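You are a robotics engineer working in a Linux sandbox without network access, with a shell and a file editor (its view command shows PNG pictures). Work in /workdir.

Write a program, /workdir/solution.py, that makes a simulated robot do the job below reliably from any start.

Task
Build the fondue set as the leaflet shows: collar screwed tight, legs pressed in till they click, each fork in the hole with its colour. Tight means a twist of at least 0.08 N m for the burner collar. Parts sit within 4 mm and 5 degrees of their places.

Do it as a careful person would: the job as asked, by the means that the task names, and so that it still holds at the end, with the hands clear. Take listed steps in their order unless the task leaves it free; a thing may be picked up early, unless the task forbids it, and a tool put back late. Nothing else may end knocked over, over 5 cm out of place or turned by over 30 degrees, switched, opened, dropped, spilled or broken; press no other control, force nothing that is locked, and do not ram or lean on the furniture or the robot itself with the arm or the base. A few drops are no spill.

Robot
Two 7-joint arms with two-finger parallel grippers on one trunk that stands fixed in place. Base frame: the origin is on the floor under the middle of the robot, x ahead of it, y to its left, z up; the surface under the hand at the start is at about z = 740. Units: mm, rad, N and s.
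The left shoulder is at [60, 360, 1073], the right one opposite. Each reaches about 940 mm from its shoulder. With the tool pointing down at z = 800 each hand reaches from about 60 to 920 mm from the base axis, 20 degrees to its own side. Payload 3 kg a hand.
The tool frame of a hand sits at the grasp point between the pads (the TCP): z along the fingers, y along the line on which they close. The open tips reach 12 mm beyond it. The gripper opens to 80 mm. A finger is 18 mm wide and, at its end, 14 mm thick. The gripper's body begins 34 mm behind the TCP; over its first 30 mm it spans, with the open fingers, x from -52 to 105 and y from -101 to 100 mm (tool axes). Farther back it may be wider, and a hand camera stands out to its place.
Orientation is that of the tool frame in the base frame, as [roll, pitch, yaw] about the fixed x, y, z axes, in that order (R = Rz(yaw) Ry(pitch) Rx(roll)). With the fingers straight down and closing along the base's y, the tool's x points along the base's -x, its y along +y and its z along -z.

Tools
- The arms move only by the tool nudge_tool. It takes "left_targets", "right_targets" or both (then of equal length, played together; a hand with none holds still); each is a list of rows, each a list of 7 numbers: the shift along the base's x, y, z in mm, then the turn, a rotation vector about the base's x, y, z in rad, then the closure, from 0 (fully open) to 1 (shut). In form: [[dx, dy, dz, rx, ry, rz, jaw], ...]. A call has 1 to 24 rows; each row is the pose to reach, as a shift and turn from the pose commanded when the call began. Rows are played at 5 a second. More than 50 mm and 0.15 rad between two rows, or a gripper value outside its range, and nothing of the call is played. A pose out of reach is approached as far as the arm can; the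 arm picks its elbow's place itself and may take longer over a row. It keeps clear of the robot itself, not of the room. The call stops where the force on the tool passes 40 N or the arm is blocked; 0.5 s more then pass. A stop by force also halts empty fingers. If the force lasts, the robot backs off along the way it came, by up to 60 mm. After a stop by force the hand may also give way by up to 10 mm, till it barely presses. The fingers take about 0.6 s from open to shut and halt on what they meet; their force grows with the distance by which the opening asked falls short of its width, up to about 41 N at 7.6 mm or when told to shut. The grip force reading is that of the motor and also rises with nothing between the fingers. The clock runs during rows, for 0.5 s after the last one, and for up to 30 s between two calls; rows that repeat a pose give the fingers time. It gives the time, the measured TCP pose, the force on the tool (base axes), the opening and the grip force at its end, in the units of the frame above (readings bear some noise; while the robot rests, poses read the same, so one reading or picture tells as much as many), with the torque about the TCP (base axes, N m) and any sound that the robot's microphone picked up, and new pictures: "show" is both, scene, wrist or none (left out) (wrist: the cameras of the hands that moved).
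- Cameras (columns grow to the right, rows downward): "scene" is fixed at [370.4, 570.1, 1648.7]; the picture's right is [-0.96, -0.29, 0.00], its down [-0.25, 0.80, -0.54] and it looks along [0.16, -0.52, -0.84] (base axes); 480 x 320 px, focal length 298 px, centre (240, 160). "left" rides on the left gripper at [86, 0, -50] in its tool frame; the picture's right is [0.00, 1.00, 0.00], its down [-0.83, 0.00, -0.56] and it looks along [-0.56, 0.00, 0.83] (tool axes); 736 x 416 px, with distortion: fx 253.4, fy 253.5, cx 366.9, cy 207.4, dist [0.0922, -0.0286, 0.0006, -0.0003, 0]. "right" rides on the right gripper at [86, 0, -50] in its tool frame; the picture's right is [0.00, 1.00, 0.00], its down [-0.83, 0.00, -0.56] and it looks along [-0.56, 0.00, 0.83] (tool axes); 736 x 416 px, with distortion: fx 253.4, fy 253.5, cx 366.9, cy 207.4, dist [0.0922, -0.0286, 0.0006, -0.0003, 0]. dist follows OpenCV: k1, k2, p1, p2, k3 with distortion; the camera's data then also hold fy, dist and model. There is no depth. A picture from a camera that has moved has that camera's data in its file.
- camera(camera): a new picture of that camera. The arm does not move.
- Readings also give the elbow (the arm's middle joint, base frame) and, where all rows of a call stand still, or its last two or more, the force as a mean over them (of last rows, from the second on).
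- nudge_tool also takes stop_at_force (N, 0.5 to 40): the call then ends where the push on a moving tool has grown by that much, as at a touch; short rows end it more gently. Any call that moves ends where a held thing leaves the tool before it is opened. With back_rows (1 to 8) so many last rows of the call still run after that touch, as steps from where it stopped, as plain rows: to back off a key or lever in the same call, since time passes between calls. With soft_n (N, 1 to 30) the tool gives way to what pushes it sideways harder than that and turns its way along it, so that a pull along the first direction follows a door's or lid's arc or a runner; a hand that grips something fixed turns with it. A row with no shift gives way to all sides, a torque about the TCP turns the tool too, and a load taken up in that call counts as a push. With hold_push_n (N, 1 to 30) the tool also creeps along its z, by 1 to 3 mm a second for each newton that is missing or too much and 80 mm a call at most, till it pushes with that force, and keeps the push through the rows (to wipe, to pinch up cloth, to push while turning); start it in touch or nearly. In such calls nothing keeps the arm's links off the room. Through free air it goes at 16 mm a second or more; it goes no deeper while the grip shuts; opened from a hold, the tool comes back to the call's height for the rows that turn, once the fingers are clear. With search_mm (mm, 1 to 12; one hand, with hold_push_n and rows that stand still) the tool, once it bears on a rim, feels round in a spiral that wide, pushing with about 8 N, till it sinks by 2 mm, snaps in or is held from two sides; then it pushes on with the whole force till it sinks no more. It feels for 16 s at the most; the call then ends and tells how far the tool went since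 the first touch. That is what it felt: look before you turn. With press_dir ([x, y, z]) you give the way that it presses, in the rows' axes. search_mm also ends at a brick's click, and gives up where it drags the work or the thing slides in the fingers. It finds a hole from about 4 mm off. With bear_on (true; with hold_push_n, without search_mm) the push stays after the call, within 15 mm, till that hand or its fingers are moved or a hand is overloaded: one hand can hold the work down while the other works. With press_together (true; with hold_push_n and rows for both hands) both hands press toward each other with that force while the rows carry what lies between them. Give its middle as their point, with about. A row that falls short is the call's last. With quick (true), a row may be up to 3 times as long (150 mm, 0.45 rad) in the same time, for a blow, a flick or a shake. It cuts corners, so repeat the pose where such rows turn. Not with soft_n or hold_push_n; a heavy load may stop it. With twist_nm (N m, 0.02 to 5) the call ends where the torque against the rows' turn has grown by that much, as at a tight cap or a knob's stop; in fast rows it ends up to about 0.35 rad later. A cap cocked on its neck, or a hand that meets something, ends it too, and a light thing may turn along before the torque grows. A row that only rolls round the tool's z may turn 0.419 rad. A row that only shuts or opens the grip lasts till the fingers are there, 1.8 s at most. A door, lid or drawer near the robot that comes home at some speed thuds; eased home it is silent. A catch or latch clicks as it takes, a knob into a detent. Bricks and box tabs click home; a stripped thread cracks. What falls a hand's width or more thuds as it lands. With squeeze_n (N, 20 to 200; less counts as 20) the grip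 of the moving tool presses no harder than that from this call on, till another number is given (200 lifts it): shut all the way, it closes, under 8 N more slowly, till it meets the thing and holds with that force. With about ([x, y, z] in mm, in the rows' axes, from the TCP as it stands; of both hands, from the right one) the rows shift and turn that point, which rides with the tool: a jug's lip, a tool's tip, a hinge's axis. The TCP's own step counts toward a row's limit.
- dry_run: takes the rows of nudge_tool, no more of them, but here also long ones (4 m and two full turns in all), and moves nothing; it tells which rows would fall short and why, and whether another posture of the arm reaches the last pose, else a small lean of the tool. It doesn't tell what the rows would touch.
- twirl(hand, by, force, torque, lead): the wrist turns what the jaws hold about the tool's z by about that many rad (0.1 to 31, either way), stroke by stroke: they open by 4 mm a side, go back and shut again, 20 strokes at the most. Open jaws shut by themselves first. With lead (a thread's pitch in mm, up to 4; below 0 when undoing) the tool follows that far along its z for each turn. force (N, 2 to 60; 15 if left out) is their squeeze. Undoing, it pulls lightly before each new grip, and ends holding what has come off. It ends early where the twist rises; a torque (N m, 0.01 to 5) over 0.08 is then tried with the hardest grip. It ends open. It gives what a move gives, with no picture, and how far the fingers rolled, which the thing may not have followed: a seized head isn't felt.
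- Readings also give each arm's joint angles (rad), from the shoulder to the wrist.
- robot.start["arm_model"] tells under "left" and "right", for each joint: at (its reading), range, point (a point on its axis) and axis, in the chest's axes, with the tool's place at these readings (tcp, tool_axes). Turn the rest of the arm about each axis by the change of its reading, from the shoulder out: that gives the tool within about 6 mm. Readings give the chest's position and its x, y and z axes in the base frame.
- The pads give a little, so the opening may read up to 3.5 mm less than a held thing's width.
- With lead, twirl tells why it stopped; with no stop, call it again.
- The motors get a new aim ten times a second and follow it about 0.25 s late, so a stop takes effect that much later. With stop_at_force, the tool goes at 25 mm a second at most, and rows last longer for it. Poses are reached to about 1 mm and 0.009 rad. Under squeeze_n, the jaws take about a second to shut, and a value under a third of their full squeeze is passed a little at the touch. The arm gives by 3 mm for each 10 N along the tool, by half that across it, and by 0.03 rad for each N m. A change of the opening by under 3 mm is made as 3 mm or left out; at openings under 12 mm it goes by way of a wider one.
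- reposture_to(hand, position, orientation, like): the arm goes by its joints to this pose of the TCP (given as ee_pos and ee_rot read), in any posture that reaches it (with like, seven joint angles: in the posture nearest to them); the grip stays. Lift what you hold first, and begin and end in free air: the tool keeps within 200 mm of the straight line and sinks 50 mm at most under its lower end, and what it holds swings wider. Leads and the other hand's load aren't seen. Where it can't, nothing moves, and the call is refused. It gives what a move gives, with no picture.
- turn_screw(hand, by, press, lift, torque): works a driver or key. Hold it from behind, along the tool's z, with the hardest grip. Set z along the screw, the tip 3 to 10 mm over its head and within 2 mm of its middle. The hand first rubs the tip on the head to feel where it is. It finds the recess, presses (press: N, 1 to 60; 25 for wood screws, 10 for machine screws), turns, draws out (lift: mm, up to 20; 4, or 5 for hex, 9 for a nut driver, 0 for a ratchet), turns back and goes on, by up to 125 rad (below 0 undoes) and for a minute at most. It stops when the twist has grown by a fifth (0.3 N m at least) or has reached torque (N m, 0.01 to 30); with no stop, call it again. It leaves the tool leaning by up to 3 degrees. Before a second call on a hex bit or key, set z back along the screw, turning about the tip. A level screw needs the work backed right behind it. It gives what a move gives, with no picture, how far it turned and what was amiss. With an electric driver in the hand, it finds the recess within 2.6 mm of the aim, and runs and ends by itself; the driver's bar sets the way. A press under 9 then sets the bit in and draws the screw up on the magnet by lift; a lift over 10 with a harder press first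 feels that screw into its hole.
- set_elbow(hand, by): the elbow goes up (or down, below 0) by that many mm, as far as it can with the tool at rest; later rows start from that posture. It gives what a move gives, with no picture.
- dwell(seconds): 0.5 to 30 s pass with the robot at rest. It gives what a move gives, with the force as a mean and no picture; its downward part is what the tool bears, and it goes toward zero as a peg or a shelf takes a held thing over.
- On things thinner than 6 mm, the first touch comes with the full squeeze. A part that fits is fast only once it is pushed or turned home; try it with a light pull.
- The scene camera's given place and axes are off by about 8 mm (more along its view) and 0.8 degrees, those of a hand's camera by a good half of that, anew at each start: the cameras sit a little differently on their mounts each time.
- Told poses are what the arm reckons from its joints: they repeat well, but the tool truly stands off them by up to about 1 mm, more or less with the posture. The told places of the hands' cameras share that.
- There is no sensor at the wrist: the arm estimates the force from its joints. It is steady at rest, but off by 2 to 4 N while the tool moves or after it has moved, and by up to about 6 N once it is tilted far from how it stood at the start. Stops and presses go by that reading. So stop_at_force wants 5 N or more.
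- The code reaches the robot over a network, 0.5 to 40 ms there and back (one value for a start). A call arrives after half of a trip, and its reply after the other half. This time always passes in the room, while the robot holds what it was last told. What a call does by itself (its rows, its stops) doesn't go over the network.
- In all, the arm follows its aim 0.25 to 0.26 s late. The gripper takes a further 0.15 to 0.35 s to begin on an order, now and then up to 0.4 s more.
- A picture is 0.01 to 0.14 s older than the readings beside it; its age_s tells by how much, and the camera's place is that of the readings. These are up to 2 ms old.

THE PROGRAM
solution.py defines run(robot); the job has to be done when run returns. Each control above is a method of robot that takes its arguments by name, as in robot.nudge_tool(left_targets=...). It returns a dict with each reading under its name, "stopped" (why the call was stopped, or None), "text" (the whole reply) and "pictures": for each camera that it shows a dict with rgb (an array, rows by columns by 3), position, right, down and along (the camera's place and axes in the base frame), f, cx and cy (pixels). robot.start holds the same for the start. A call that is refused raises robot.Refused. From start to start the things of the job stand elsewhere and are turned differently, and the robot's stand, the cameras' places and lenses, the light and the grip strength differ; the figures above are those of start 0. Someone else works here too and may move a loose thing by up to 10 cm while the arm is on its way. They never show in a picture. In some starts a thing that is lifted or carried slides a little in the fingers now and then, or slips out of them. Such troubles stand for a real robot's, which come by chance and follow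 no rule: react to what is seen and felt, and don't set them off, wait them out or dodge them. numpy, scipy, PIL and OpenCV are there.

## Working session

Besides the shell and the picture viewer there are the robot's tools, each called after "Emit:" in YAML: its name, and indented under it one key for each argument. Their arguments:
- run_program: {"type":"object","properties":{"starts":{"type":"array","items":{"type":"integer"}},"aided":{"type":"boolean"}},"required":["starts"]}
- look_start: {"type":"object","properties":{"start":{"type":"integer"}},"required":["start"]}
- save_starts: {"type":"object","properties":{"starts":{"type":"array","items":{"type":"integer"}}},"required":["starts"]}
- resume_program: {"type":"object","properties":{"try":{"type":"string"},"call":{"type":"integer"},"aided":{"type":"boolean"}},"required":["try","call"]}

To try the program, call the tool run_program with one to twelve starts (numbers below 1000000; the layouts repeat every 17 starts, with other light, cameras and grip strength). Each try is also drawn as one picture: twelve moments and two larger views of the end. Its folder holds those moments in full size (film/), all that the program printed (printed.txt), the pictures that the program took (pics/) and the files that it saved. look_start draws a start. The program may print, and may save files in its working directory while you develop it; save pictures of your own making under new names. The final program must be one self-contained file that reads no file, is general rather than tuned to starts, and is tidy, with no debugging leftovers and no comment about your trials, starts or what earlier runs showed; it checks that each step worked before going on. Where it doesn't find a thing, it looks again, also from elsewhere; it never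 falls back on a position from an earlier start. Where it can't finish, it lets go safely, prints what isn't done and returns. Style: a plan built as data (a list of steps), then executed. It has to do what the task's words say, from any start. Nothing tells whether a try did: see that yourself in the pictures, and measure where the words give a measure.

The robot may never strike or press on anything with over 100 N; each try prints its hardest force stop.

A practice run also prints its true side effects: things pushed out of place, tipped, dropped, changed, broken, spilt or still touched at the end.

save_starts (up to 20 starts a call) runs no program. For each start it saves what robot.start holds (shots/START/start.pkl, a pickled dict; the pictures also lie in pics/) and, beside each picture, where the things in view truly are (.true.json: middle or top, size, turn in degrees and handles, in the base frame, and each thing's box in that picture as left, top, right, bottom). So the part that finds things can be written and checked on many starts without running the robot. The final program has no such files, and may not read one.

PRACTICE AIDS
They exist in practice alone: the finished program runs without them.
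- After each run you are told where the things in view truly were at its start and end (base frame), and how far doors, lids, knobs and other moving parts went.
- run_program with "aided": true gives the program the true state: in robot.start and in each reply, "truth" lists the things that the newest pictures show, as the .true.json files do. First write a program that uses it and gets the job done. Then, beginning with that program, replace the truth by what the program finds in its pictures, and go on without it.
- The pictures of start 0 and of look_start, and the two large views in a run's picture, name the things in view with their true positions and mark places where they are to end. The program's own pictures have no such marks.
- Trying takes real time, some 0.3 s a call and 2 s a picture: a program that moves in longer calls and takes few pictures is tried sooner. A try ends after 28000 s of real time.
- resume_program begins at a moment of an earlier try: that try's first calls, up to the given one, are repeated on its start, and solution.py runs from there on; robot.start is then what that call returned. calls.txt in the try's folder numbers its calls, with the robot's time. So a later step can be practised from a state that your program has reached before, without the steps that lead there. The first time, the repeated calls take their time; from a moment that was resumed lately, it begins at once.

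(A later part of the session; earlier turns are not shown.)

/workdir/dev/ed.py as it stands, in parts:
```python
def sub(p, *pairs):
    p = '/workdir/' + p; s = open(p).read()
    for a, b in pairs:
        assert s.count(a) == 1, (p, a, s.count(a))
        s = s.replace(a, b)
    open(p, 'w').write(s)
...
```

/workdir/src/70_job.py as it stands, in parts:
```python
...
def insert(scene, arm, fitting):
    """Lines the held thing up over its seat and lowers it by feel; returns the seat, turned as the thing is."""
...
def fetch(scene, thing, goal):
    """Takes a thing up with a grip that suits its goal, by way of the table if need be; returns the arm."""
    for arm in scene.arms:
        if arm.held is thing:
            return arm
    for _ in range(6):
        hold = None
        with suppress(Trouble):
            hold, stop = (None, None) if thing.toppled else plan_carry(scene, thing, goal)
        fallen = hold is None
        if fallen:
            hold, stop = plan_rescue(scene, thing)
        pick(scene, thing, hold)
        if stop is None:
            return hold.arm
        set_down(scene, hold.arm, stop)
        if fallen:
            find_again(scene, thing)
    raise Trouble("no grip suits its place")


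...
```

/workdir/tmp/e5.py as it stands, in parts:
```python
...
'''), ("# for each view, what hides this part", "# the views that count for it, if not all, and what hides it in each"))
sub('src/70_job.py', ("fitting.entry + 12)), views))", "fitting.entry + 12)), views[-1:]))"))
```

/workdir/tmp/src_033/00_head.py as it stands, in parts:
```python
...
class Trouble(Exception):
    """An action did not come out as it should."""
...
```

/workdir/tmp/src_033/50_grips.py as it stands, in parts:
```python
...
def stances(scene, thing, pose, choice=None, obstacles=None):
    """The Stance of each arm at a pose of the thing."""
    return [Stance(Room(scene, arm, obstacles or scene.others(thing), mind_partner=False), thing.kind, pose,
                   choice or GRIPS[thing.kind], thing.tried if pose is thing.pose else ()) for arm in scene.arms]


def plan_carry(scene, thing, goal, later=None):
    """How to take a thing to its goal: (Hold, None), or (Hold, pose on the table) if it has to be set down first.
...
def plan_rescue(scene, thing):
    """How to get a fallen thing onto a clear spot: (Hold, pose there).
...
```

```bash
cd /workdir; cat src/50_grips.py src/55_fallen.py
```

```text
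# --------------------------------------------------------------------------------------------- grips

@dataclass(eq=False)
class Grip:
    pose: np.ndarray                # the tool's pose in the part's frame
    width: float                    # of the part between the pads
    opening: float                  # of the fingers on the way in and out
    cost: float


def grips(places, tips, width, spare, yaws=(0,), tilts=(0, 0.3, -0.3), cost=0.0):
    """Grips at each of the places (poses on the part's foot), with the fingertips at the height tips."""
    return [Grip(place @ shift(z=tips + 12 * np.cos(tilt) + 9 * abs(np.sin(tilt))) @ turn(Z, yaw) @ turn(Y, tilt) @ DOWN,
                 width, width + spare, cost + 1.5 * abs(tilt)) for place, yaw, tilt in product(places, yaws, tilts)]


def rim(radius, *degrees):
    """Places on a circle, with their y along the radius."""
    return [turn(Z, np.radians(angle - 90)) @ shift(y=radius) for angle in degrees]


def slant_grips(heights, degrees, width, spare, cost=0.0, yaws=(0,)):
    """Grips on a part's axis, from along it (0 degrees) to across it and beyond; above 0 the camera is toward its top."""
    return [Grip(shift(z=height) @ turn(Z, yaw) @ turn(Y, np.radians(angle)) @ DOWN @ shift(z=-4), width, width + spare,
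                 cost + max(height - 170, 0) / 80) for height, angle, yaw in product(heights, degrees, yaws)]


def lying_grips(heights, tilts, cost, yaws=(0, np.pi), tips=(1.7,)):
    """Grips on a leg or a fork that lies on a top, with the fingertips just clear of that."""
    return [replace(grip, pose=inverse(shift(height, 0, 6.2) @ LYING) @ grip.pose)
            for height, tip in product(heights, tips) for grip in grips(MIDDLE, tip, 12.4, 14, yaws, tilts, cost + tip - tips[0])]


MIDDLE, BOTH_WAYS = [np.eye(4)], (0, np.pi)
GRIPS = {
    BURNER: grips(MIDDLE, 15, 53, 16, np.radians([0, 30, -30, 180, 150, -150])),
    CUP: grips(MIDDLE, 25, 44, 16),
    COLLAR: grips(MIDDLE, 11, 58, 16, tilts=(0,)) + grips(MIDDLE, 11, 58, 16, tilts=(0.3, -0.3), cost=20),
    SNUFFER: grips(MIDDLE, 12, 16, 16),
    LEG: grips(MIDDLE, 68, 12.4, 14, tilts=(0, 0.25, -0.25)) + lying_grips((78,), (0, 0.35, -0.35, 0.7, -0.7), 2),
    RING: grips(rim(60, 22.5, 67.5), 2, 32, 14, BOTH_WAYS, (0, 0.15, -0.15)),
    # The pot's wall has twelve flats; on a corner between two, the pads would turn it.
    POT: [grip for degrees, cost in ((45, 0), (75, 0.3), (105, 0.3), (135, 0.3), (165, 0.9))
          for grip in grips(rim(68, degrees, -degrees), 52, 3, 18, BOTH_WAYS, cost=cost)],
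    BOWL: grips(MIDDLE, 25, 56, 12, tilts=(0, 0.3, -0.3, 0.55, -0.55, 0.8, -0.8))
    + grips(rim(26.4, 90), 27, 3, 12, BOTH_WAYS, cost=0.4),
    RAIL: [grip for x in (0, -20, -40, -55, -70, -85, 40, 55, 70, 85)
           for grip in grips([shift(x)], 24, 44, 14, BOTH_WAYS, (0, 0.35, -0.35, 0.6, -0.6, 0.8, -0.8), abs(x) / 30)],
    # At 74 degrees the hand's camera sees the tines and the hole between the fingers.
    **dict.fromkeys(FORKS.values(), slant_grips((203, 188, 170, 152, 137), (74,), 12.3, 7) + lying_grips((200, 175, 150), (-0.28,), 0.8, (0,))
                    + slant_grips((200, 145), (105, 90, 60, 45, -90, -70, -50), 12.3, 7, 3) + lying_grips((200, 150), (0, 0.5, -0.5), 3.5)),
}
GRIPS[RAIL] += [replace(grip, pose=grip.pose @ turn(X, side), cost=grip.cost + 1.5)
                for grip in GRIPS[RAIL] if grip.pose[2, 2] < -0.9 for side in (0.12, -0.12)]
# Grips that only serve to get a fallen part onto a clear spot, or back onto its foot.
SLANTS = [side * angle for side in (1, -1) for angle in (22, 30, 38, 46, 54, 64, 76, 90, 105, 120, 135, 150, 165, 180)]
RESCUE_GRIPS = {
    **GRIPS,
    BURNER: slant_grips((14,), SLANTS, 53, 14, 0, np.arange(24) * np.pi / 12),
    CUP: slant_grips((18,), SLANTS, 44, 14),
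    COLLAR: slant_grips((14,), SLANTS, 58, 14, 0, (0, np.pi / 12)),
    SNUFFER: slant_grips((21,), SLANTS, 16, 14) + slant_grips((8,), SLANTS, 34, 14, 1),
    BOWL: slant_grips((30, 21), SLANTS, 56, 14),
    LEG: lying_grips((16, 24, 35, 52, 70, 81, 89), np.linspace(-1, 1, 9), 0, tips=(1.7, 4.2)),
    **dict.fromkeys(FORKS.values(), lying_grips((130, 145, 160, 175, 190, 206), np.linspace(-1, 1, 9), 0, tips=(1.7, 4.2))),
}


def clear_of_itself(choices):
    """Leaves out the grips in which the hand would meet the part anywhere but between the fingers."""
    def fits(tree, grip):
        return tree.query(apply(grip.pose, PALM))[0].min() > 4 and tree.query(apply(grip.pose, hand_skin(grip.opening)))[0].min() > 1

    return {kind: list(filter(partial(fits, cKDTree(kind.skin)), choice)) for kind, choice in choices.items()}


GRIPS, RESCUE_GRIPS = clear_of_itself(GRIPS), clear_of_itself(RESCUE_GRIPS)
STANDOFF = 100.0
LEAST_SPARE = 6.0       # by so much the fingers are wider open than the part, where there is no room for more


class Stance:
    """The ways in which an arm might hold a part at one pose: each grip with each turn that leaves the part the same.

    The costs come from the joints at first; the clearance is added only for the ways that get checked.
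    """

    def __init__(self, room, kind, pose, choice, tried=()):
        self.room, self.choice = room, choice
        count = kind.folds or 24
        if not kind.folds and lean(pose) > 0.2:
            pose = pose @ turn(Z, np.arctan2(pose[2, 1], pose[2, 0]))
        self.poses = pose @ turn(Z, np.arange(count) * 2 * np.pi / count)
        self.tools = self.poses @ np.array([grip.pose for grip in choice])[:, None]
        self.costs, self.checked = np.full(self.tools.shape[:2], np.inf), set()
        self.postures = np.zeros(self.costs.shape + (2, 7))
        level = (self.tools[..., 2, 2] < 0.15) & (np.abs(self.tools[..., 2, 1]) < 0.13)
        if level.any():
            arm, tools = room.arm, self.tools[level]
            joints, leeway = arm.solve(tools)
            above, leeway_above = arm.track(raised(tools, STANDOFF), joints)
            leeway = np.minimum(leeway, leeway_above + 0.02)
            costs = 5 * np.maximum(0.35 - leeway, 0) + 0.1 * np.abs(joints[:, 6] - (arm.low[6] + arm.high[6]) / 2) - 0.2 * joints[:, 3]
            costs += 0.003 * np.maximum(-arm.side * spot(tools)[:, 1] - 100, 0)
            self.costs[level], self.postures[level] = np.where(leeway > 0.06, costs + 0.6, np.inf), np.stack([joints, above], 1)
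        self.costs += [[0.8 * tried.count((room.arm, grip))] for grip in choice]

    def check(self, way):
        """Adds the clearance to the cost of a way; tells whether that was news."""
        if way in self.checked:
            return False
        self.checked.add(way)
        heights = np.array([3, 12, 35, 65, STANDOFF])
        low, high = self.postures[way]
        skin = hand_skin(self.choice[way[0]].width + LEAST_SPARE)
        gaps = self.room.gaps(raised(self.tools[way], heights), low + np.outer(heights / STANDOFF, high - low), skin, 12)
        clear = gaps.min() >= 2 and apply(self.tools[way], skin)[:, 2].min() > self.room.scene.floor + 0.5
        self.costs[way] += 0.2 * (12 - gaps[1:].min()) + max(4 - gaps.min(), 0) if clear else np.inf
        return True


@dataclass
class Hold:
    """A way to hold a part at a pose."""
    arm: Arm
    grip: Grip
    pose: np.ndarray
    posture: np.ndarray             # of the arm, STANDOFF above that
    cost: float


def cheapest(*stances):
    """The Hold at the first stance whose grip suits all the stances best, or None."""
    first = stances[0]
    while True:
        totals = sum(stance.costs.min(1) for stance in stances) + [grip.cost for grip in first.choice]
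        best = np.argmin(totals)
        if np.isinf(totals[best]):
            return None
        ways = [(best, np.argmin(stance.costs[best])) for stance in stances]
        if not any([stance.check(way) for stance, way in zip(stances, ways)]):
            return Hold(first.room.arm, first.choice[best], first.poses[ways[0][1]], first.postures[ways[0]][1], totals[best])


def best_of(holds):
    return min(filter(None, holds), key=lambda hold: hold.cost, default=None)


def free_spots(scene, thing, wish, pitch=None):
    """Poses in which the thing could rest on a clear part of the table, the nearest to a wished place first."""
    kind = thing.kind
    rest = turn(Y, np.pi / 2 * (kind in RODS) if pitch is None else pitch)
    rest = raised(rest, -apply(rest, kind.skin)[:, 2].min())
    yaws = np.arange(1 if kind.folds != 1 and lean(rest) < 0.1 else 12) * np.pi / 6
    x, y, yaw = (grid.ravel() for grid in np.meshgrid(np.arange(scene.low[0] + 50, 820, 35), np.arange(-560, 600, 35), yaws))
    poses = shift(x, y, scene.level) @ turn(Z, yaw) @ shift(*-apply(rest, [kind.middle])[0, :2]) @ rest
    outline = apply(poses, kind.skin[::1 + len(kind.skin) // 40])
    tree = cKDTree(np.concatenate([other.cloud[::3, :2] for other in scene.others(thing)]))
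    gaps = np.minimum(tree.query(outline[..., :2], distance_upper_bound=50)[0], outline[..., 0] - scene.low[0]).min(-1).clip(0, 50)
    costs = length(np.c_[x, y] - wish[:2]) - 4 * gaps
    return poses[gaps > 22][np.argsort(costs[gaps > 22])]


def some_of(spots, count):
    """The first few spots, and ever fewer of the later ones."""
    picks = (np.arange(count) ** 1.6).astype(int)
    return spots[picks[picks < len(spots)]]


def stances(scene, thing, pose, choice=None, obstacles=None):
    """The Stance of each arm at a pose of the thing."""
    return [Stance(Room(scene, arm, obstacles or scene.others(thing), mind_partner=False), thing.kind, pose,
                   choice or GRIPS[thing.kind], thing.tried if pose is thing.pose else ()) for arm in scene.arms]


def plan_carry(scene, thing, goal, later=None):
    """How to take a thing to its goal: (Hold, None), or (Hold, pose on the table) if it has to be set down first.

    With later, the other things as they will stand by then, only such a first move is meant for now.
    """
    picks, puts = stances(scene, thing, thing.pose), stances(scene, thing, goal, obstacles=later)
    direct = best_of(map(cheapest, stances(scene, thing, thing.pose, obstacles=later) if later else picks, puts))
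    firsts, lasts = best_of(map(cheapest, picks)), best_of(map(cheapest, puts))
    if not firsts or not lasts:
        raise Trouble(f"no hand can {'put it in place' if firsts else 'take it'}")
    best, stop, worth = direct, None, direct.cost - 1.2 if direct else np.inf
    for tried, pose in enumerate(some_of(free_spots(scene, thing, (thing.centre + spot(goal)) / 2 - (80, 0, 0)), 90)):
        if worth < lasts.cost + 0.7 + 0.05 * tried:
            break
        stops = stances(scene, thing, pose, obstacles=later)
        second = best_of(map(cheapest, stops, puts))
        if second and second.cost < worth:
            first = best_of(map(cheapest, picks, stances(scene, thing, pose) if later else stops))
            if first and first.cost - firsts.cost < worth:
                best, stop, worth = first, pose, max(second.cost, first.cost - firsts.cost)
    if not best:
        raise Trouble("there is no way to carry it")
    return best, stop


def plan_rescue(scene, thing):
    """How to get a fallen thing onto a clear spot: (Hold, pose there).

    A toppled one goes onto its foot, else onto the edge of that, from where it rights itself, else onto its side.
    """
    choice = RESCUE_GRIPS[thing.kind]
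    picks = stances(scene, thing, thing.pose, choice)
    if not best_of(map(cheapest, picks)):
        raise Trouble("no hand can take it")
    wish = (thing.centre + (scene.low[0] + 180, 0, 0)) / 2
    upright = stances(scene, thing, free_spots(scene, thing, wish)[0], choice)
    for pitch in (0, 0.4, np.pi / 2) if thing.toppled else (None,):
        for pose in some_of(free_spots(scene, thing, wish, pitch), 20 if pitch else 8):
            stops = stances(scene, thing, pose, choice)
            hold = best_of(map(cheapest, picks, stops))
            if hold and (lean(pose) < 1 or not thing.toppled or best_of(map(cheapest, stops, upright))):
                return hold, pose
    raise Trouble("there is no way to carry it")


# ------------------------------------------------------------------------------------- fallen things

def height_map(scene, thing, corner, shape, gap):
    """How high the things reach on which this one may land, on a grid; it may get under the ring, unless it is the pot."""
    points = np.concatenate([other.cloud for other in scene.others(thing, *scene.built(RING, POT) * (thing.kind is not POT))])
    cells = np.rint((points[:, :2] - corner) / gap).astype(int)
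    inside = ((cells >= 0) & (cells < shape)).all(1)
    heights = np.full(shape, scene.level, np.float32)
    np.maximum.at(heights, tuple(cells[inside].T), points[inside, 2])
    return cv2.morphologyEx(heights, cv2.MORPH_CLOSE, np.ones((3, 3), np.uint8))


def let_sink(scene, thing):
    """Takes a fallen thing to lie on what was right under it, till it is found."""
    cloud, gap = thing.cloud, 3.0
    corner = cloud[:, :2].min(0)
    cells = np.rint((cloud[:, :2] - corner) / gap).astype(int)
    beneath = height_map(scene, thing, corner, cells.max(0) + 1, gap)[tuple(cells.T)]
    thing.pose = raised(thing.pose, min((beneath - cloud[:, 2]).max(), 0))


def attitudes(kind, step, steepest):
    """Poses of a part with its centre at the origin, about a step apart, that do not stand that centre too high."""
    quarter = int(np.pi / 2 / step) + 1
    pitches = np.arange(-2 * quarter * kind.folds, 2 * quarter + 1) * np.pi / 2 / quarter
    pitched = turn(Y, pitches[np.abs(pitches) < steepest]) @ shift(*-kind.skin.mean(0))
    heights = -apply(pitched, kind.skin)[..., 2].min(-1)
    for pose in pitched[heights < heights.min() + 35]:
        count = int(4 * quarter * (kind.folds or np.sin(lean(pose)))) + 1
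        yield from turn(Z, np.arange(count) * 2 * np.pi / count) @ pose


def landings(scene, thing, kind, low, high, gap):
    """Stacks of poses in which a thing could have come to rest within a rectangle: borne on all sides of its centre."""
    border, size = int(1.5 * kind.radius / gap) + 2, ((high - low) / gap).astype(int) + 1
    heights = height_map(scene, thing, low - border * gap, size + 2 * border, gap)
    for attitude in attitudes(kind, gap / kind.radius, 4 if thing.kind in (*TUMBLED, *RODS) else 0.6):
        skin = apply(attitude, kind.skin).astype(np.float32)
        skin = skin[np.argsort(skin[:, 2])]
        under = skin[np.unique(np.floor(skin[:, :2] / max(gap, kind.radius / 8)) @ (1, 1000), return_index=True)[1]]
        sectors = np.where(length(under[:, :2]) < 0.15 * kind.radius, 8, np.arctan2(under[:, 1], under[:, 0]) // (np.pi / 4) % 8).astype(int)
        bearing = np.zeros((9, *size), np.float32)
        for (i, j), z, sector in zip(np.rint(under[:, :2] / gap).astype(int) + border, under[:, 2], sectors):
            np.maximum(bearing[sector], heights[i:i + size[0], j:j + size[1]] - z, out=bearing[sector])
        top = bearing.max(0)
        borne = bearing > top - 0.55 * gap
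        steady = borne[8] | np.all([borne[np.arange(k, k + 4) % 8].any(0) for k in range(8)], 0)
        yield (shift(*(low + gap * np.argwhere(steady)).T, top[steady]) @ attitude).astype(np.float32)


def evidence(views, edges, poses):
    """How much speaks for each pose: edges that are borne out count for it, the others against."""
    return sum((support - 0.25) * share for support, share in (view.edge_support(edges, poses) for view in views)) / len(views)


def sift(views, kind, poses, count):
    """The likeliest of many poses, judged by ever more of the edges."""
    for (colour, points), view in product(kind.swatches, views):
        poses = poses[view.colour_at(colour, apply(poses, points[:2])).mean(-1) > 0.45 * (kind is not RAIL)]
    merits, order = np.zeros(len(poses)), np.random.default_rng(0).permutation(len(kind.edges))
    for view, rows in zip(views * 3, np.split(order, np.cumsum([6, 6, 12, 24, 48]))):
        if len(poses) > count and len(rows):
            merits = merits + len(rows) * evidence([view], kind.edges[rows], poses)
            best = np.argsort(-merits)[:max(count, len(poses) // 3)]
            poses, merits = poses[best], merits[best]
    return poses[:count]


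def search_fallen(scene, thing, views, point, reach):
    """The evidence for the best pose of a thing that may lie in any way near a point, or in one of its places, and that pose."""
    kind = core = FALLEN.get(thing.kind, thing.kind)
    low, high = np.maximum(point[:2] - reach, scene.low), np.minimum(point[:2] + reach, scene.high)
    if thing.kind not in (RAIL, *RODS):
        width = kind.skin[:, 1].max() + 1
        core = Kind(kind.name, kind.skin[length(kind.skin[:, :2]) < width], [kind.edges[length(kind.edges[:, :2]) < width]], folds=0)
    gap = 3 + core.radius / 100
    scene.expose(views, thing)
    for view in views:
        if thing.kind is LEG:
            view.silhouette("soot")
        for other in scene.others(thing):
            if other.kind.outlines and (thing.kind is not LEG or "black" in dict(other.kind.swatches)):
                view.blank_out(other.kind.edges, other.pose)
    poses = thing.places + [pose for _, pose in search(views, thing.kind, raised(kind.rest, scene.level), low, high, 2) if thing.kind not in RODS]
    if thing is not scene.board:
        landed = np.concatenate([sift(views, core, stack, 10) for stack in landings(scene, thing, core, low, high, gap)])
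        spins = turn(Z, np.arange(0, 2 * np.pi, gap / kind.radius) if kind.folds else [0])
        if thing.kind in TUMBLED:
            spins = np.r_[spins, shift(z=2 * core.middle[2]) @ turn(X, np.pi) @ spins]
        for pose in landed[best_apart(core, landed, evidence(views, core.edges, landed), 14)]:
            poses.append(pose @ spins[np.argmax(evidence(views, kind.edges, pose @ spins))])
    known, found = cKDTree(np.concatenate([other.cloud for other in scene.others(thing, scene.board)])), [(0, None)]
    for pose in poses:
        guess = Guess(kind, pose, np.repeat((gap, gap / kind.radius), 3) * 0.7)
        home_in(views, guess, 3, 250)
        adjust(views, [guess], (2, 1.2))
        if np.mean(known.query(apply(guess.best, kind.skin))[0] < 3) < 0.3:
            tint = np.mean([[view.colour_at(colour, apply(guess.best, points)).mean() for colour, points in kind.swatches] for view in views])
            found.append((evidence(views, kind.edges, guess.best) * tint * (1.3 if lean(guess.best) < 0.1 else 1), guess.best))
    return max(found, key=lambda each: each[0])


def settled(scene, kind, pose):
    """A measured pose, made exact where it is nearly that of a part that stands or lies on the table."""
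    clearance = apply(pose, kind.skin)[:, 2].min() - scene.level
    if abs(clearance) < 5 and lean(pose) < 0.06:
        return shift(*spot(pose)[:2], scene.level) @ turn(Z, heading(pose)) @ kind.rest
    return raised(pose, -clearance) if clearance < 3 else pose


def find_again(scene, thing):
    """Searches around the place where a thing was, then all over the table; what turns up gets a second look."""
    def view_of(point, distances):
        with suppress(Refusal):
            views.append(look_at(scene, nearest_arm(scene, point), point, views[-1:], distances, 1.2))

    last = np.r_[thing.centre[:2], thing.cloud[:, 2].min() + 20]
    grid = [np.r_[x, y, scene.level + 20] for x in scene.low[0] + np.array([130, 390]) for y in np.arange(scene.low[1] + 130, scene.high[1], 260)]
    views = []
    for point in [last, last, *sorted(grid, key=lambda each: length(each - last))]:
        del views[0 if point is not last else 2:]
        for _ in range(2):
            view_of(point, (290, 340, 400))
        weight, pose = search_fallen(scene, thing, views, point, 160) if len(views) > 1 else (0, None)
        if weight > 0.06:
            middle = apply(pose, [thing.kind.middle])[0]
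            view_of(middle, (200, 260, 330))
            weight, pose = search_fallen(scene, thing, views, middle, 30)
        if weight > 0.1:
            thing.pose, thing.lost = settled(scene, thing.kind, pose), False
            return scene.place_board(scene.board.pose)
    raise Missing(f"the {thing.kind.name} cannot be found")
```

```bash
cd /workdir; cat src/60_skills.py
```

```text
# -------------------------------------------------------------------------------------------- skills

def track(scene, thing, views, mm=4.0, least=PRESENT):
    """Refits a thing near where it was, if the views bear that out; returns the guess."""
    kind = TUMBLED[thing.kind] if thing.toppled else thing.kind
    guess = scene.fit(views, Guess(kind, thing.pose, (mm, mm, 0.7, 0.005, 0.005, mm / kind.radius)), thing)
    if not guess.refuted(least):
        thing.pose = guess.best
        scene.place_board(scene.board.pose)
    return guess


def refresh(scene, view, *known):
    """Refits the loose things near the camera, which may have been nudged."""
    for thing in scene.others(*known):
        if thing.seat is None and thing.kind.outlines and length(thing.centre - spot(view.camera)) < 260:
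            track(scene, thing, [view], 1.5, SURE)


def slid_pose(arm, views, widest):
    """The likeliest pose of the held thing if it has slid down in the fingers, or swung by up to the widest angle."""
    drop, swing = (grid.ravel() for grid in np.meshgrid(np.arange(-6, 36, 1.5), np.arange(-widest, widest, 0.02)))
    poses = arm.pose @ shift(*np.outer(unit(-arm.pose[2, :3] * (1, 0, 1)), drop)) @ turn(Y, swing) @ inverse(arm.grip)
    return poses[np.argmax(likeness(views, arm.held.kind, poses, close=True) * fairness(views, arm.held, poses))]


def fairness(views, thing, poses):
    """Makes poses count for less where less of the thing would show than where it is thought to be."""
    shown, usual = (sum(view.edge_support(thing.kind.edges, each)[1] for view in views) for each in (poses, thing.pose))
    return np.minimum(1, shown / (usual + 1e-6))


def gauge_grip(scene, arm, views):
    """Measures how the held thing lies in the fingers; returns the guess that fits. The first view is the hand's own."""
    thing, tool, alone, is_fork = arm.held, arm.pose, len(views) == 1, arm.held.kind in FORKS.values()
    if is_fork:
        views = views[1:]       # its own hand's camera sees it end on
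        slack = (1.5, 0.7, 1.5, 0.03, 0.025, 0.03) if len(views) > 1 else (1.5, 0.4, 1.5, 0.004, 0.025, 0.004)
    else:
        slack = (2, 0.7, 2, 0.05, 0.04, 0.07) if arm.opening < 8 else (1.5, 0.5, 1.5, 0.012, 0.025, 0.012)
    kept = Guess(thing.kind, thing.pose, np.multiply(slack, (0.3, 1, 0.3, 0.7, 0.3, 0.7) if alone and arm.opening > 8 else 1), frame=tool)
    if alone and thing.kind.awkward:
        return kept
    guess, merit = kept, (scene.fit(views, kept, thing).merit or 0) * fairness(views, thing, kept.best)
    if len(views) > is_fork:
        moved = scene.fit(views, Guess(thing.kind, slid_pose(arm, views, 0.4 if alone else 1.2), slack, frame=tool), thing)
        if (moved.merit or 0) * fairness(views, thing, moved.best) > max(merit + 0.1, PRESENT + 0.05):
            guess, merit = moved, moved.merit
    if merit > LIKELY:
        arm.finds_held_at(guess.best)
    else:
        kept.change[:] = 0
    return guess


def widest_opening(scene, thing, hold):
    """The opening of the fingers for the way down to a thing, as wide as its neighbours allow."""
    room, openings = Room(scene, hold.arm, scene.others(thing), False), np.linspace(hold.grip.opening, hold.grip.width + LEAST_SPARE, 5)
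    tools = raised(hold.pose @ hold.grip.pose, np.array([3, 12, 35]))
    gaps = np.array([room.distances(apply(tools, hand_skin(opening)), 3.5).min() for opening in openings])
    return openings[np.argmax(gaps > gaps[-1] - 0.1)]


def check_ends(view, leg):
    """Makes sure that a lying leg has its foot where it is thought to be: the peg there is the thicker one."""
    near, far = sorted((leg.pose, leg.pose @ shift(z=105) @ turn(X, np.pi)), key=lambda pose: length(spot(pose) - spot(view.camera)))
    _, pixels, normals, seen = view.trace(post(3.35, 2, 8, gap=0.7), near)
    excess = np.median(view.find_edges(pixels, 1.4 * normals, np.zeros(len(pixels)), 2.5)[0].reshape(2, -1), 1).mean()
    if seen.all() and leg.pose is not (near if excess > 0 else far):
        leg.pose = near if excess > 0 else far
        raise Trouble("it lies the other way round")


def take_hold(scene, thing, hold):
    """Comes down on a thing, looking at it all the way, and grips it."""
    arm, grip, opening = hold.arm, hold.grip, widest_opening(scene, thing, hold)
    if any(each.held for each in scene.arms):
        raise Trouble("a hand is not free")
    park(scene, scene.partner(arm))
    thing.pose = planned = hold.pose
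    thing.tried.append((arm, grip))
    thing.places.append(planned)
    arm.set_opening(opening)
    travel(scene, arm, raised(planned @ grip.pose, STANDOFF), hold.posture)
    above, least, views = thing.cloud[:, 2].max() - spot(planned @ grip.pose)[2] + 24, PRESENT - 0.07 * thing.doubts, []
    for height in (above, 0, 0):
        views = views[-1:] + [scene.look(arm)]
        seen = track(scene, thing, views[-1:], least=least)
        gone = (seen.merit or 0) < least if height else seen.refuted(min(least, ABSENT))
        if gone or length(thing.centre - apply(planned, [thing.kind.middle])[0]) > 10:
            thing.lost, thing.doubts = True, thing.doubts + 1
            raise Trouble("it is not where it was")
        track(scene, thing, views, 1.5)
        goal = raised(thing.pose @ grip.pose, height)
        if height:
            refresh(scene, views[-1], thing)
            arm.move(goal)
        elif length(spot(goal) - spot(arm.pose)) > 1.5:
            over = raised(goal, spot(arm.pose)[2] - spot(goal)[2])
            if length(spot(over) - spot(arm.pose)) > 1.5:
                arm.move(over, 5)
            if arm.feel(goal):
                thing.lost = True
                raise Trouble("the fingers met something")
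    if thing.kind is LEG and lean(thing.pose) > 0.6:
        check_ends(views[-1], thing)
    arm.set_opening(0, squeeze_n=20 if thing.kind is CUP else 200)
    if not max(grip.width - 5, 1.5) < arm.opening < grip.width + 4:
        arm.set_opening(opening)
        thing.lost = True
        raise Trouble("the fingers missed it")
    taken = inverse(thing.pose) @ arm.pose
    taken = taken @ shift(y=spot(inverse(taken) @ grip.pose)[1])
    arm.grip = swung(taken, np.cross(taken[:3, 1], unit(grip.pose[:3, 1] * (1, 1, 0))), spot(taken))
    arm.held, arm.span, arm.sounds = thing, arm.opening, ""


def pick(scene, thing, hold):
    take_hold(scene, thing, hold)
    hold.arm.move(raised(hold.arm.pose, 35), 12)
    view = scene.look(hold.arm)
    gauge_grip(scene, hold.arm, [view])
    refresh(scene, view, thing)


def hold_at(scene, arm, goal):
    """How the arm can put the held thing at a goal as it lies in the fingers, or None."""
    room = Room(scene, arm, scene.others(arm.held), mind_partner=False)
    return cheapest(Stance(room, arm.held.kind, goal, [Grip(arm.grip, arm.opening - 2, arm.opening, 0)]))


def bring_over(scene, arm, goal, height):
    """Carries the held thing to a height above its goal; returns the goal, turned as suits the arm."""
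    hold = hold_at(scene, arm, goal)
    if not hold:
        raise Trouble("it cannot be put there as it lies in the fingers")
    arm.held.places.append(hold.pose)
    travel(scene, arm, raised(hold.pose @ arm.grip, height), hold.posture)
    return hold.pose


def let_go(arm):
    """Opens the fingers a little and lifts them clear."""
    thing, arm.held = arm.held, None
    if arm.jaw == 1:
        arm.set_opening(arm.opening + (24 if thing.kind in FORKS.values() else 12))
    arm.move(raised(arm.pose, thing.cloud[:, 2].max() - spot(arm.pose)[2] + 60), 15)


def set_down(scene, arm, goal):
    """Puts the held thing on the table."""
    goal = bring_over(scene, arm, goal, 25)
    gauge_grip(scene, arm, [scene.look(arm)])
    arm.move(raised(goal @ arm.grip, 8))
    arm.feel(raised(goal @ arm.grip, -4), 6, 2)
    arm.held.pose, arm.held.tried = goal, []
    let_go(arm)


def put_aside(scene, arm):
    """Frees the hand: puts what it holds on the nearest clear part of the table that it can reach."""
    thing = arm.held
    goals = (goal for pitch in (None, np.pi / 2)[:1 + (thing.kind in TUMBLED)]
             for goal in some_of(free_spots(scene, thing, thing.centre, pitch), 100) if hold_at(scene, arm, goal))
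    for _, goal in zip(range(3), goals):
        with suppress(Trouble):
            set_down(scene, arm, goal)
        if not arm.held:
            return


def abandon(scene, arm):
    """If the fingers pinch something, lowers it till it bears on what is under it, and opens them."""
    if arm.jaw == 1 and arm.opening > SHUT:
        arm.feel(raised(arm.pose, scene.level + 15 - spot(arm.pose)[2]), 6)
        arm.held = None
        arm.set_opening(arm.opening + 12)


def lift_clear(scene, arm):
    """Raises a hand that is near something; by feel, if no way up is sure to be free."""
    if Room(scene, arm, scene.others(arm.held)).gaps(arm.pose[None], arm.joints[None], moving_skin(arm), 20)[0] < 20:
        for goal in raised(arm.pose, np.array([100, 60, 30])):
            with suppress(Trouble):
                return travel(scene, arm, goal, arm.track(goal[None], arm.joints[None])[0][0])
        arm.feel(raised(arm.pose, 60))


def regain(scene, keep_hold):
    """After a mishap: lifts the hands, frees them unless they are to keep hold, and finds what has been lost."""
    for thing in scene.lost():
        let_sink(scene, thing)
    for arm in scene.arms:
        if not arm.held:
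            abandon(scene, arm)         # the fingers may have caught the end of what slipped
        lift_clear(scene, arm)
    for arm in scene.arms:
        if arm.held and not keep_hold:
            put_aside(scene, arm)
    for thing in scene.lost():
        find_again(scene, thing)


def persist(scene, action, *arguments, attempts=10):
    """Does an action, with fresh attempts after mishaps."""
    for attempt in range(attempts):
        try:
            if attempt or scene.lost() or any(arm.held for arm in scene.arms):
                regain(scene, keep_hold=attempt % 2 == 1)
            return action(scene, *arguments)
        except Trouble as trouble:
            print(f"mishap: {trouble}")
            if attempt == attempts - 1 or isinstance(trouble, Missing):
                raise
```

```bash
cd /workdir; python3 - <<'E'
import sys
sys.path.insert(0,'dev')
from ed import sub
sub('src/70_job.py',
("""        hold = None
        with suppress(Trouble):
            hold, stop = (None, None) if thing.toppled else plan_carry(scene, thing, goal)
        fallen = hold is None
        if fallen:
            hold, stop = plan_rescue(scene, thing)
""", """        try:
            (hold, stop), fallen = plan_carry(scene, thing, goal), False
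        except Trouble:
            (hold, stop), fallen = plan_rescue(scene, thing), True
"""))
sub('src/50_grips.py',
("""    picks, puts = stances(scene, thing, thing.pose), stances(scene, thing, goal, obstacles=later)
""", """    if thing.toppled:
        raise Trouble("it has fallen over")
    picks, puts = stances(scene, thing, thing.pose), stances(scene, thing, goal, obstacles=later)
"""))
E
dev/build.sh dev/hook.py; cat dev/ends.py
```

```text
2218 solution.py
import pickle, glob, sys, numpy as np
for r in sorted(sum((glob.glob(f'/workdir/runs/{a}*') for a in sys.argv[1:]), [])):
    L = pickle.load(open(r+'/log.pkl','rb')); T=L['truth']; out=[r.split('/')[-1]]
    if 'cheese pot' in T and 'fondue board' in T:
        p=T['cheese pot'][-1][1]; b=T['fondue board'][-1][1]; a=np.radians(p['yaw']-90)
        out+=['pot', (np.array(p['centre'][:2])-b['centre'][:2]-39.8*np.array([np.cos(a),np.sin(a)])).round(1), p['yaw']-b['yaw']-160]
        out+=['forks', [v[-1][1]['tilt'] for k,v in T.items() if 'dipping' in k]]
    txt=open(r+'/log.txt').read()
    out+=['clicks', sum('snap' in l or 'click' in l for l in txt.split('\n') if '|' in l), 'twist', txt.count('twist at the wrist rose'), txt.strip().split('\n')[-1]]
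    print(*out)
    for l in txt.split('\n'):
        if any(k in l for k in ('!!','found again','rescue','Error','DROP','RESULT F')) and 'is built' not in l: print('     ', l[:170])
```

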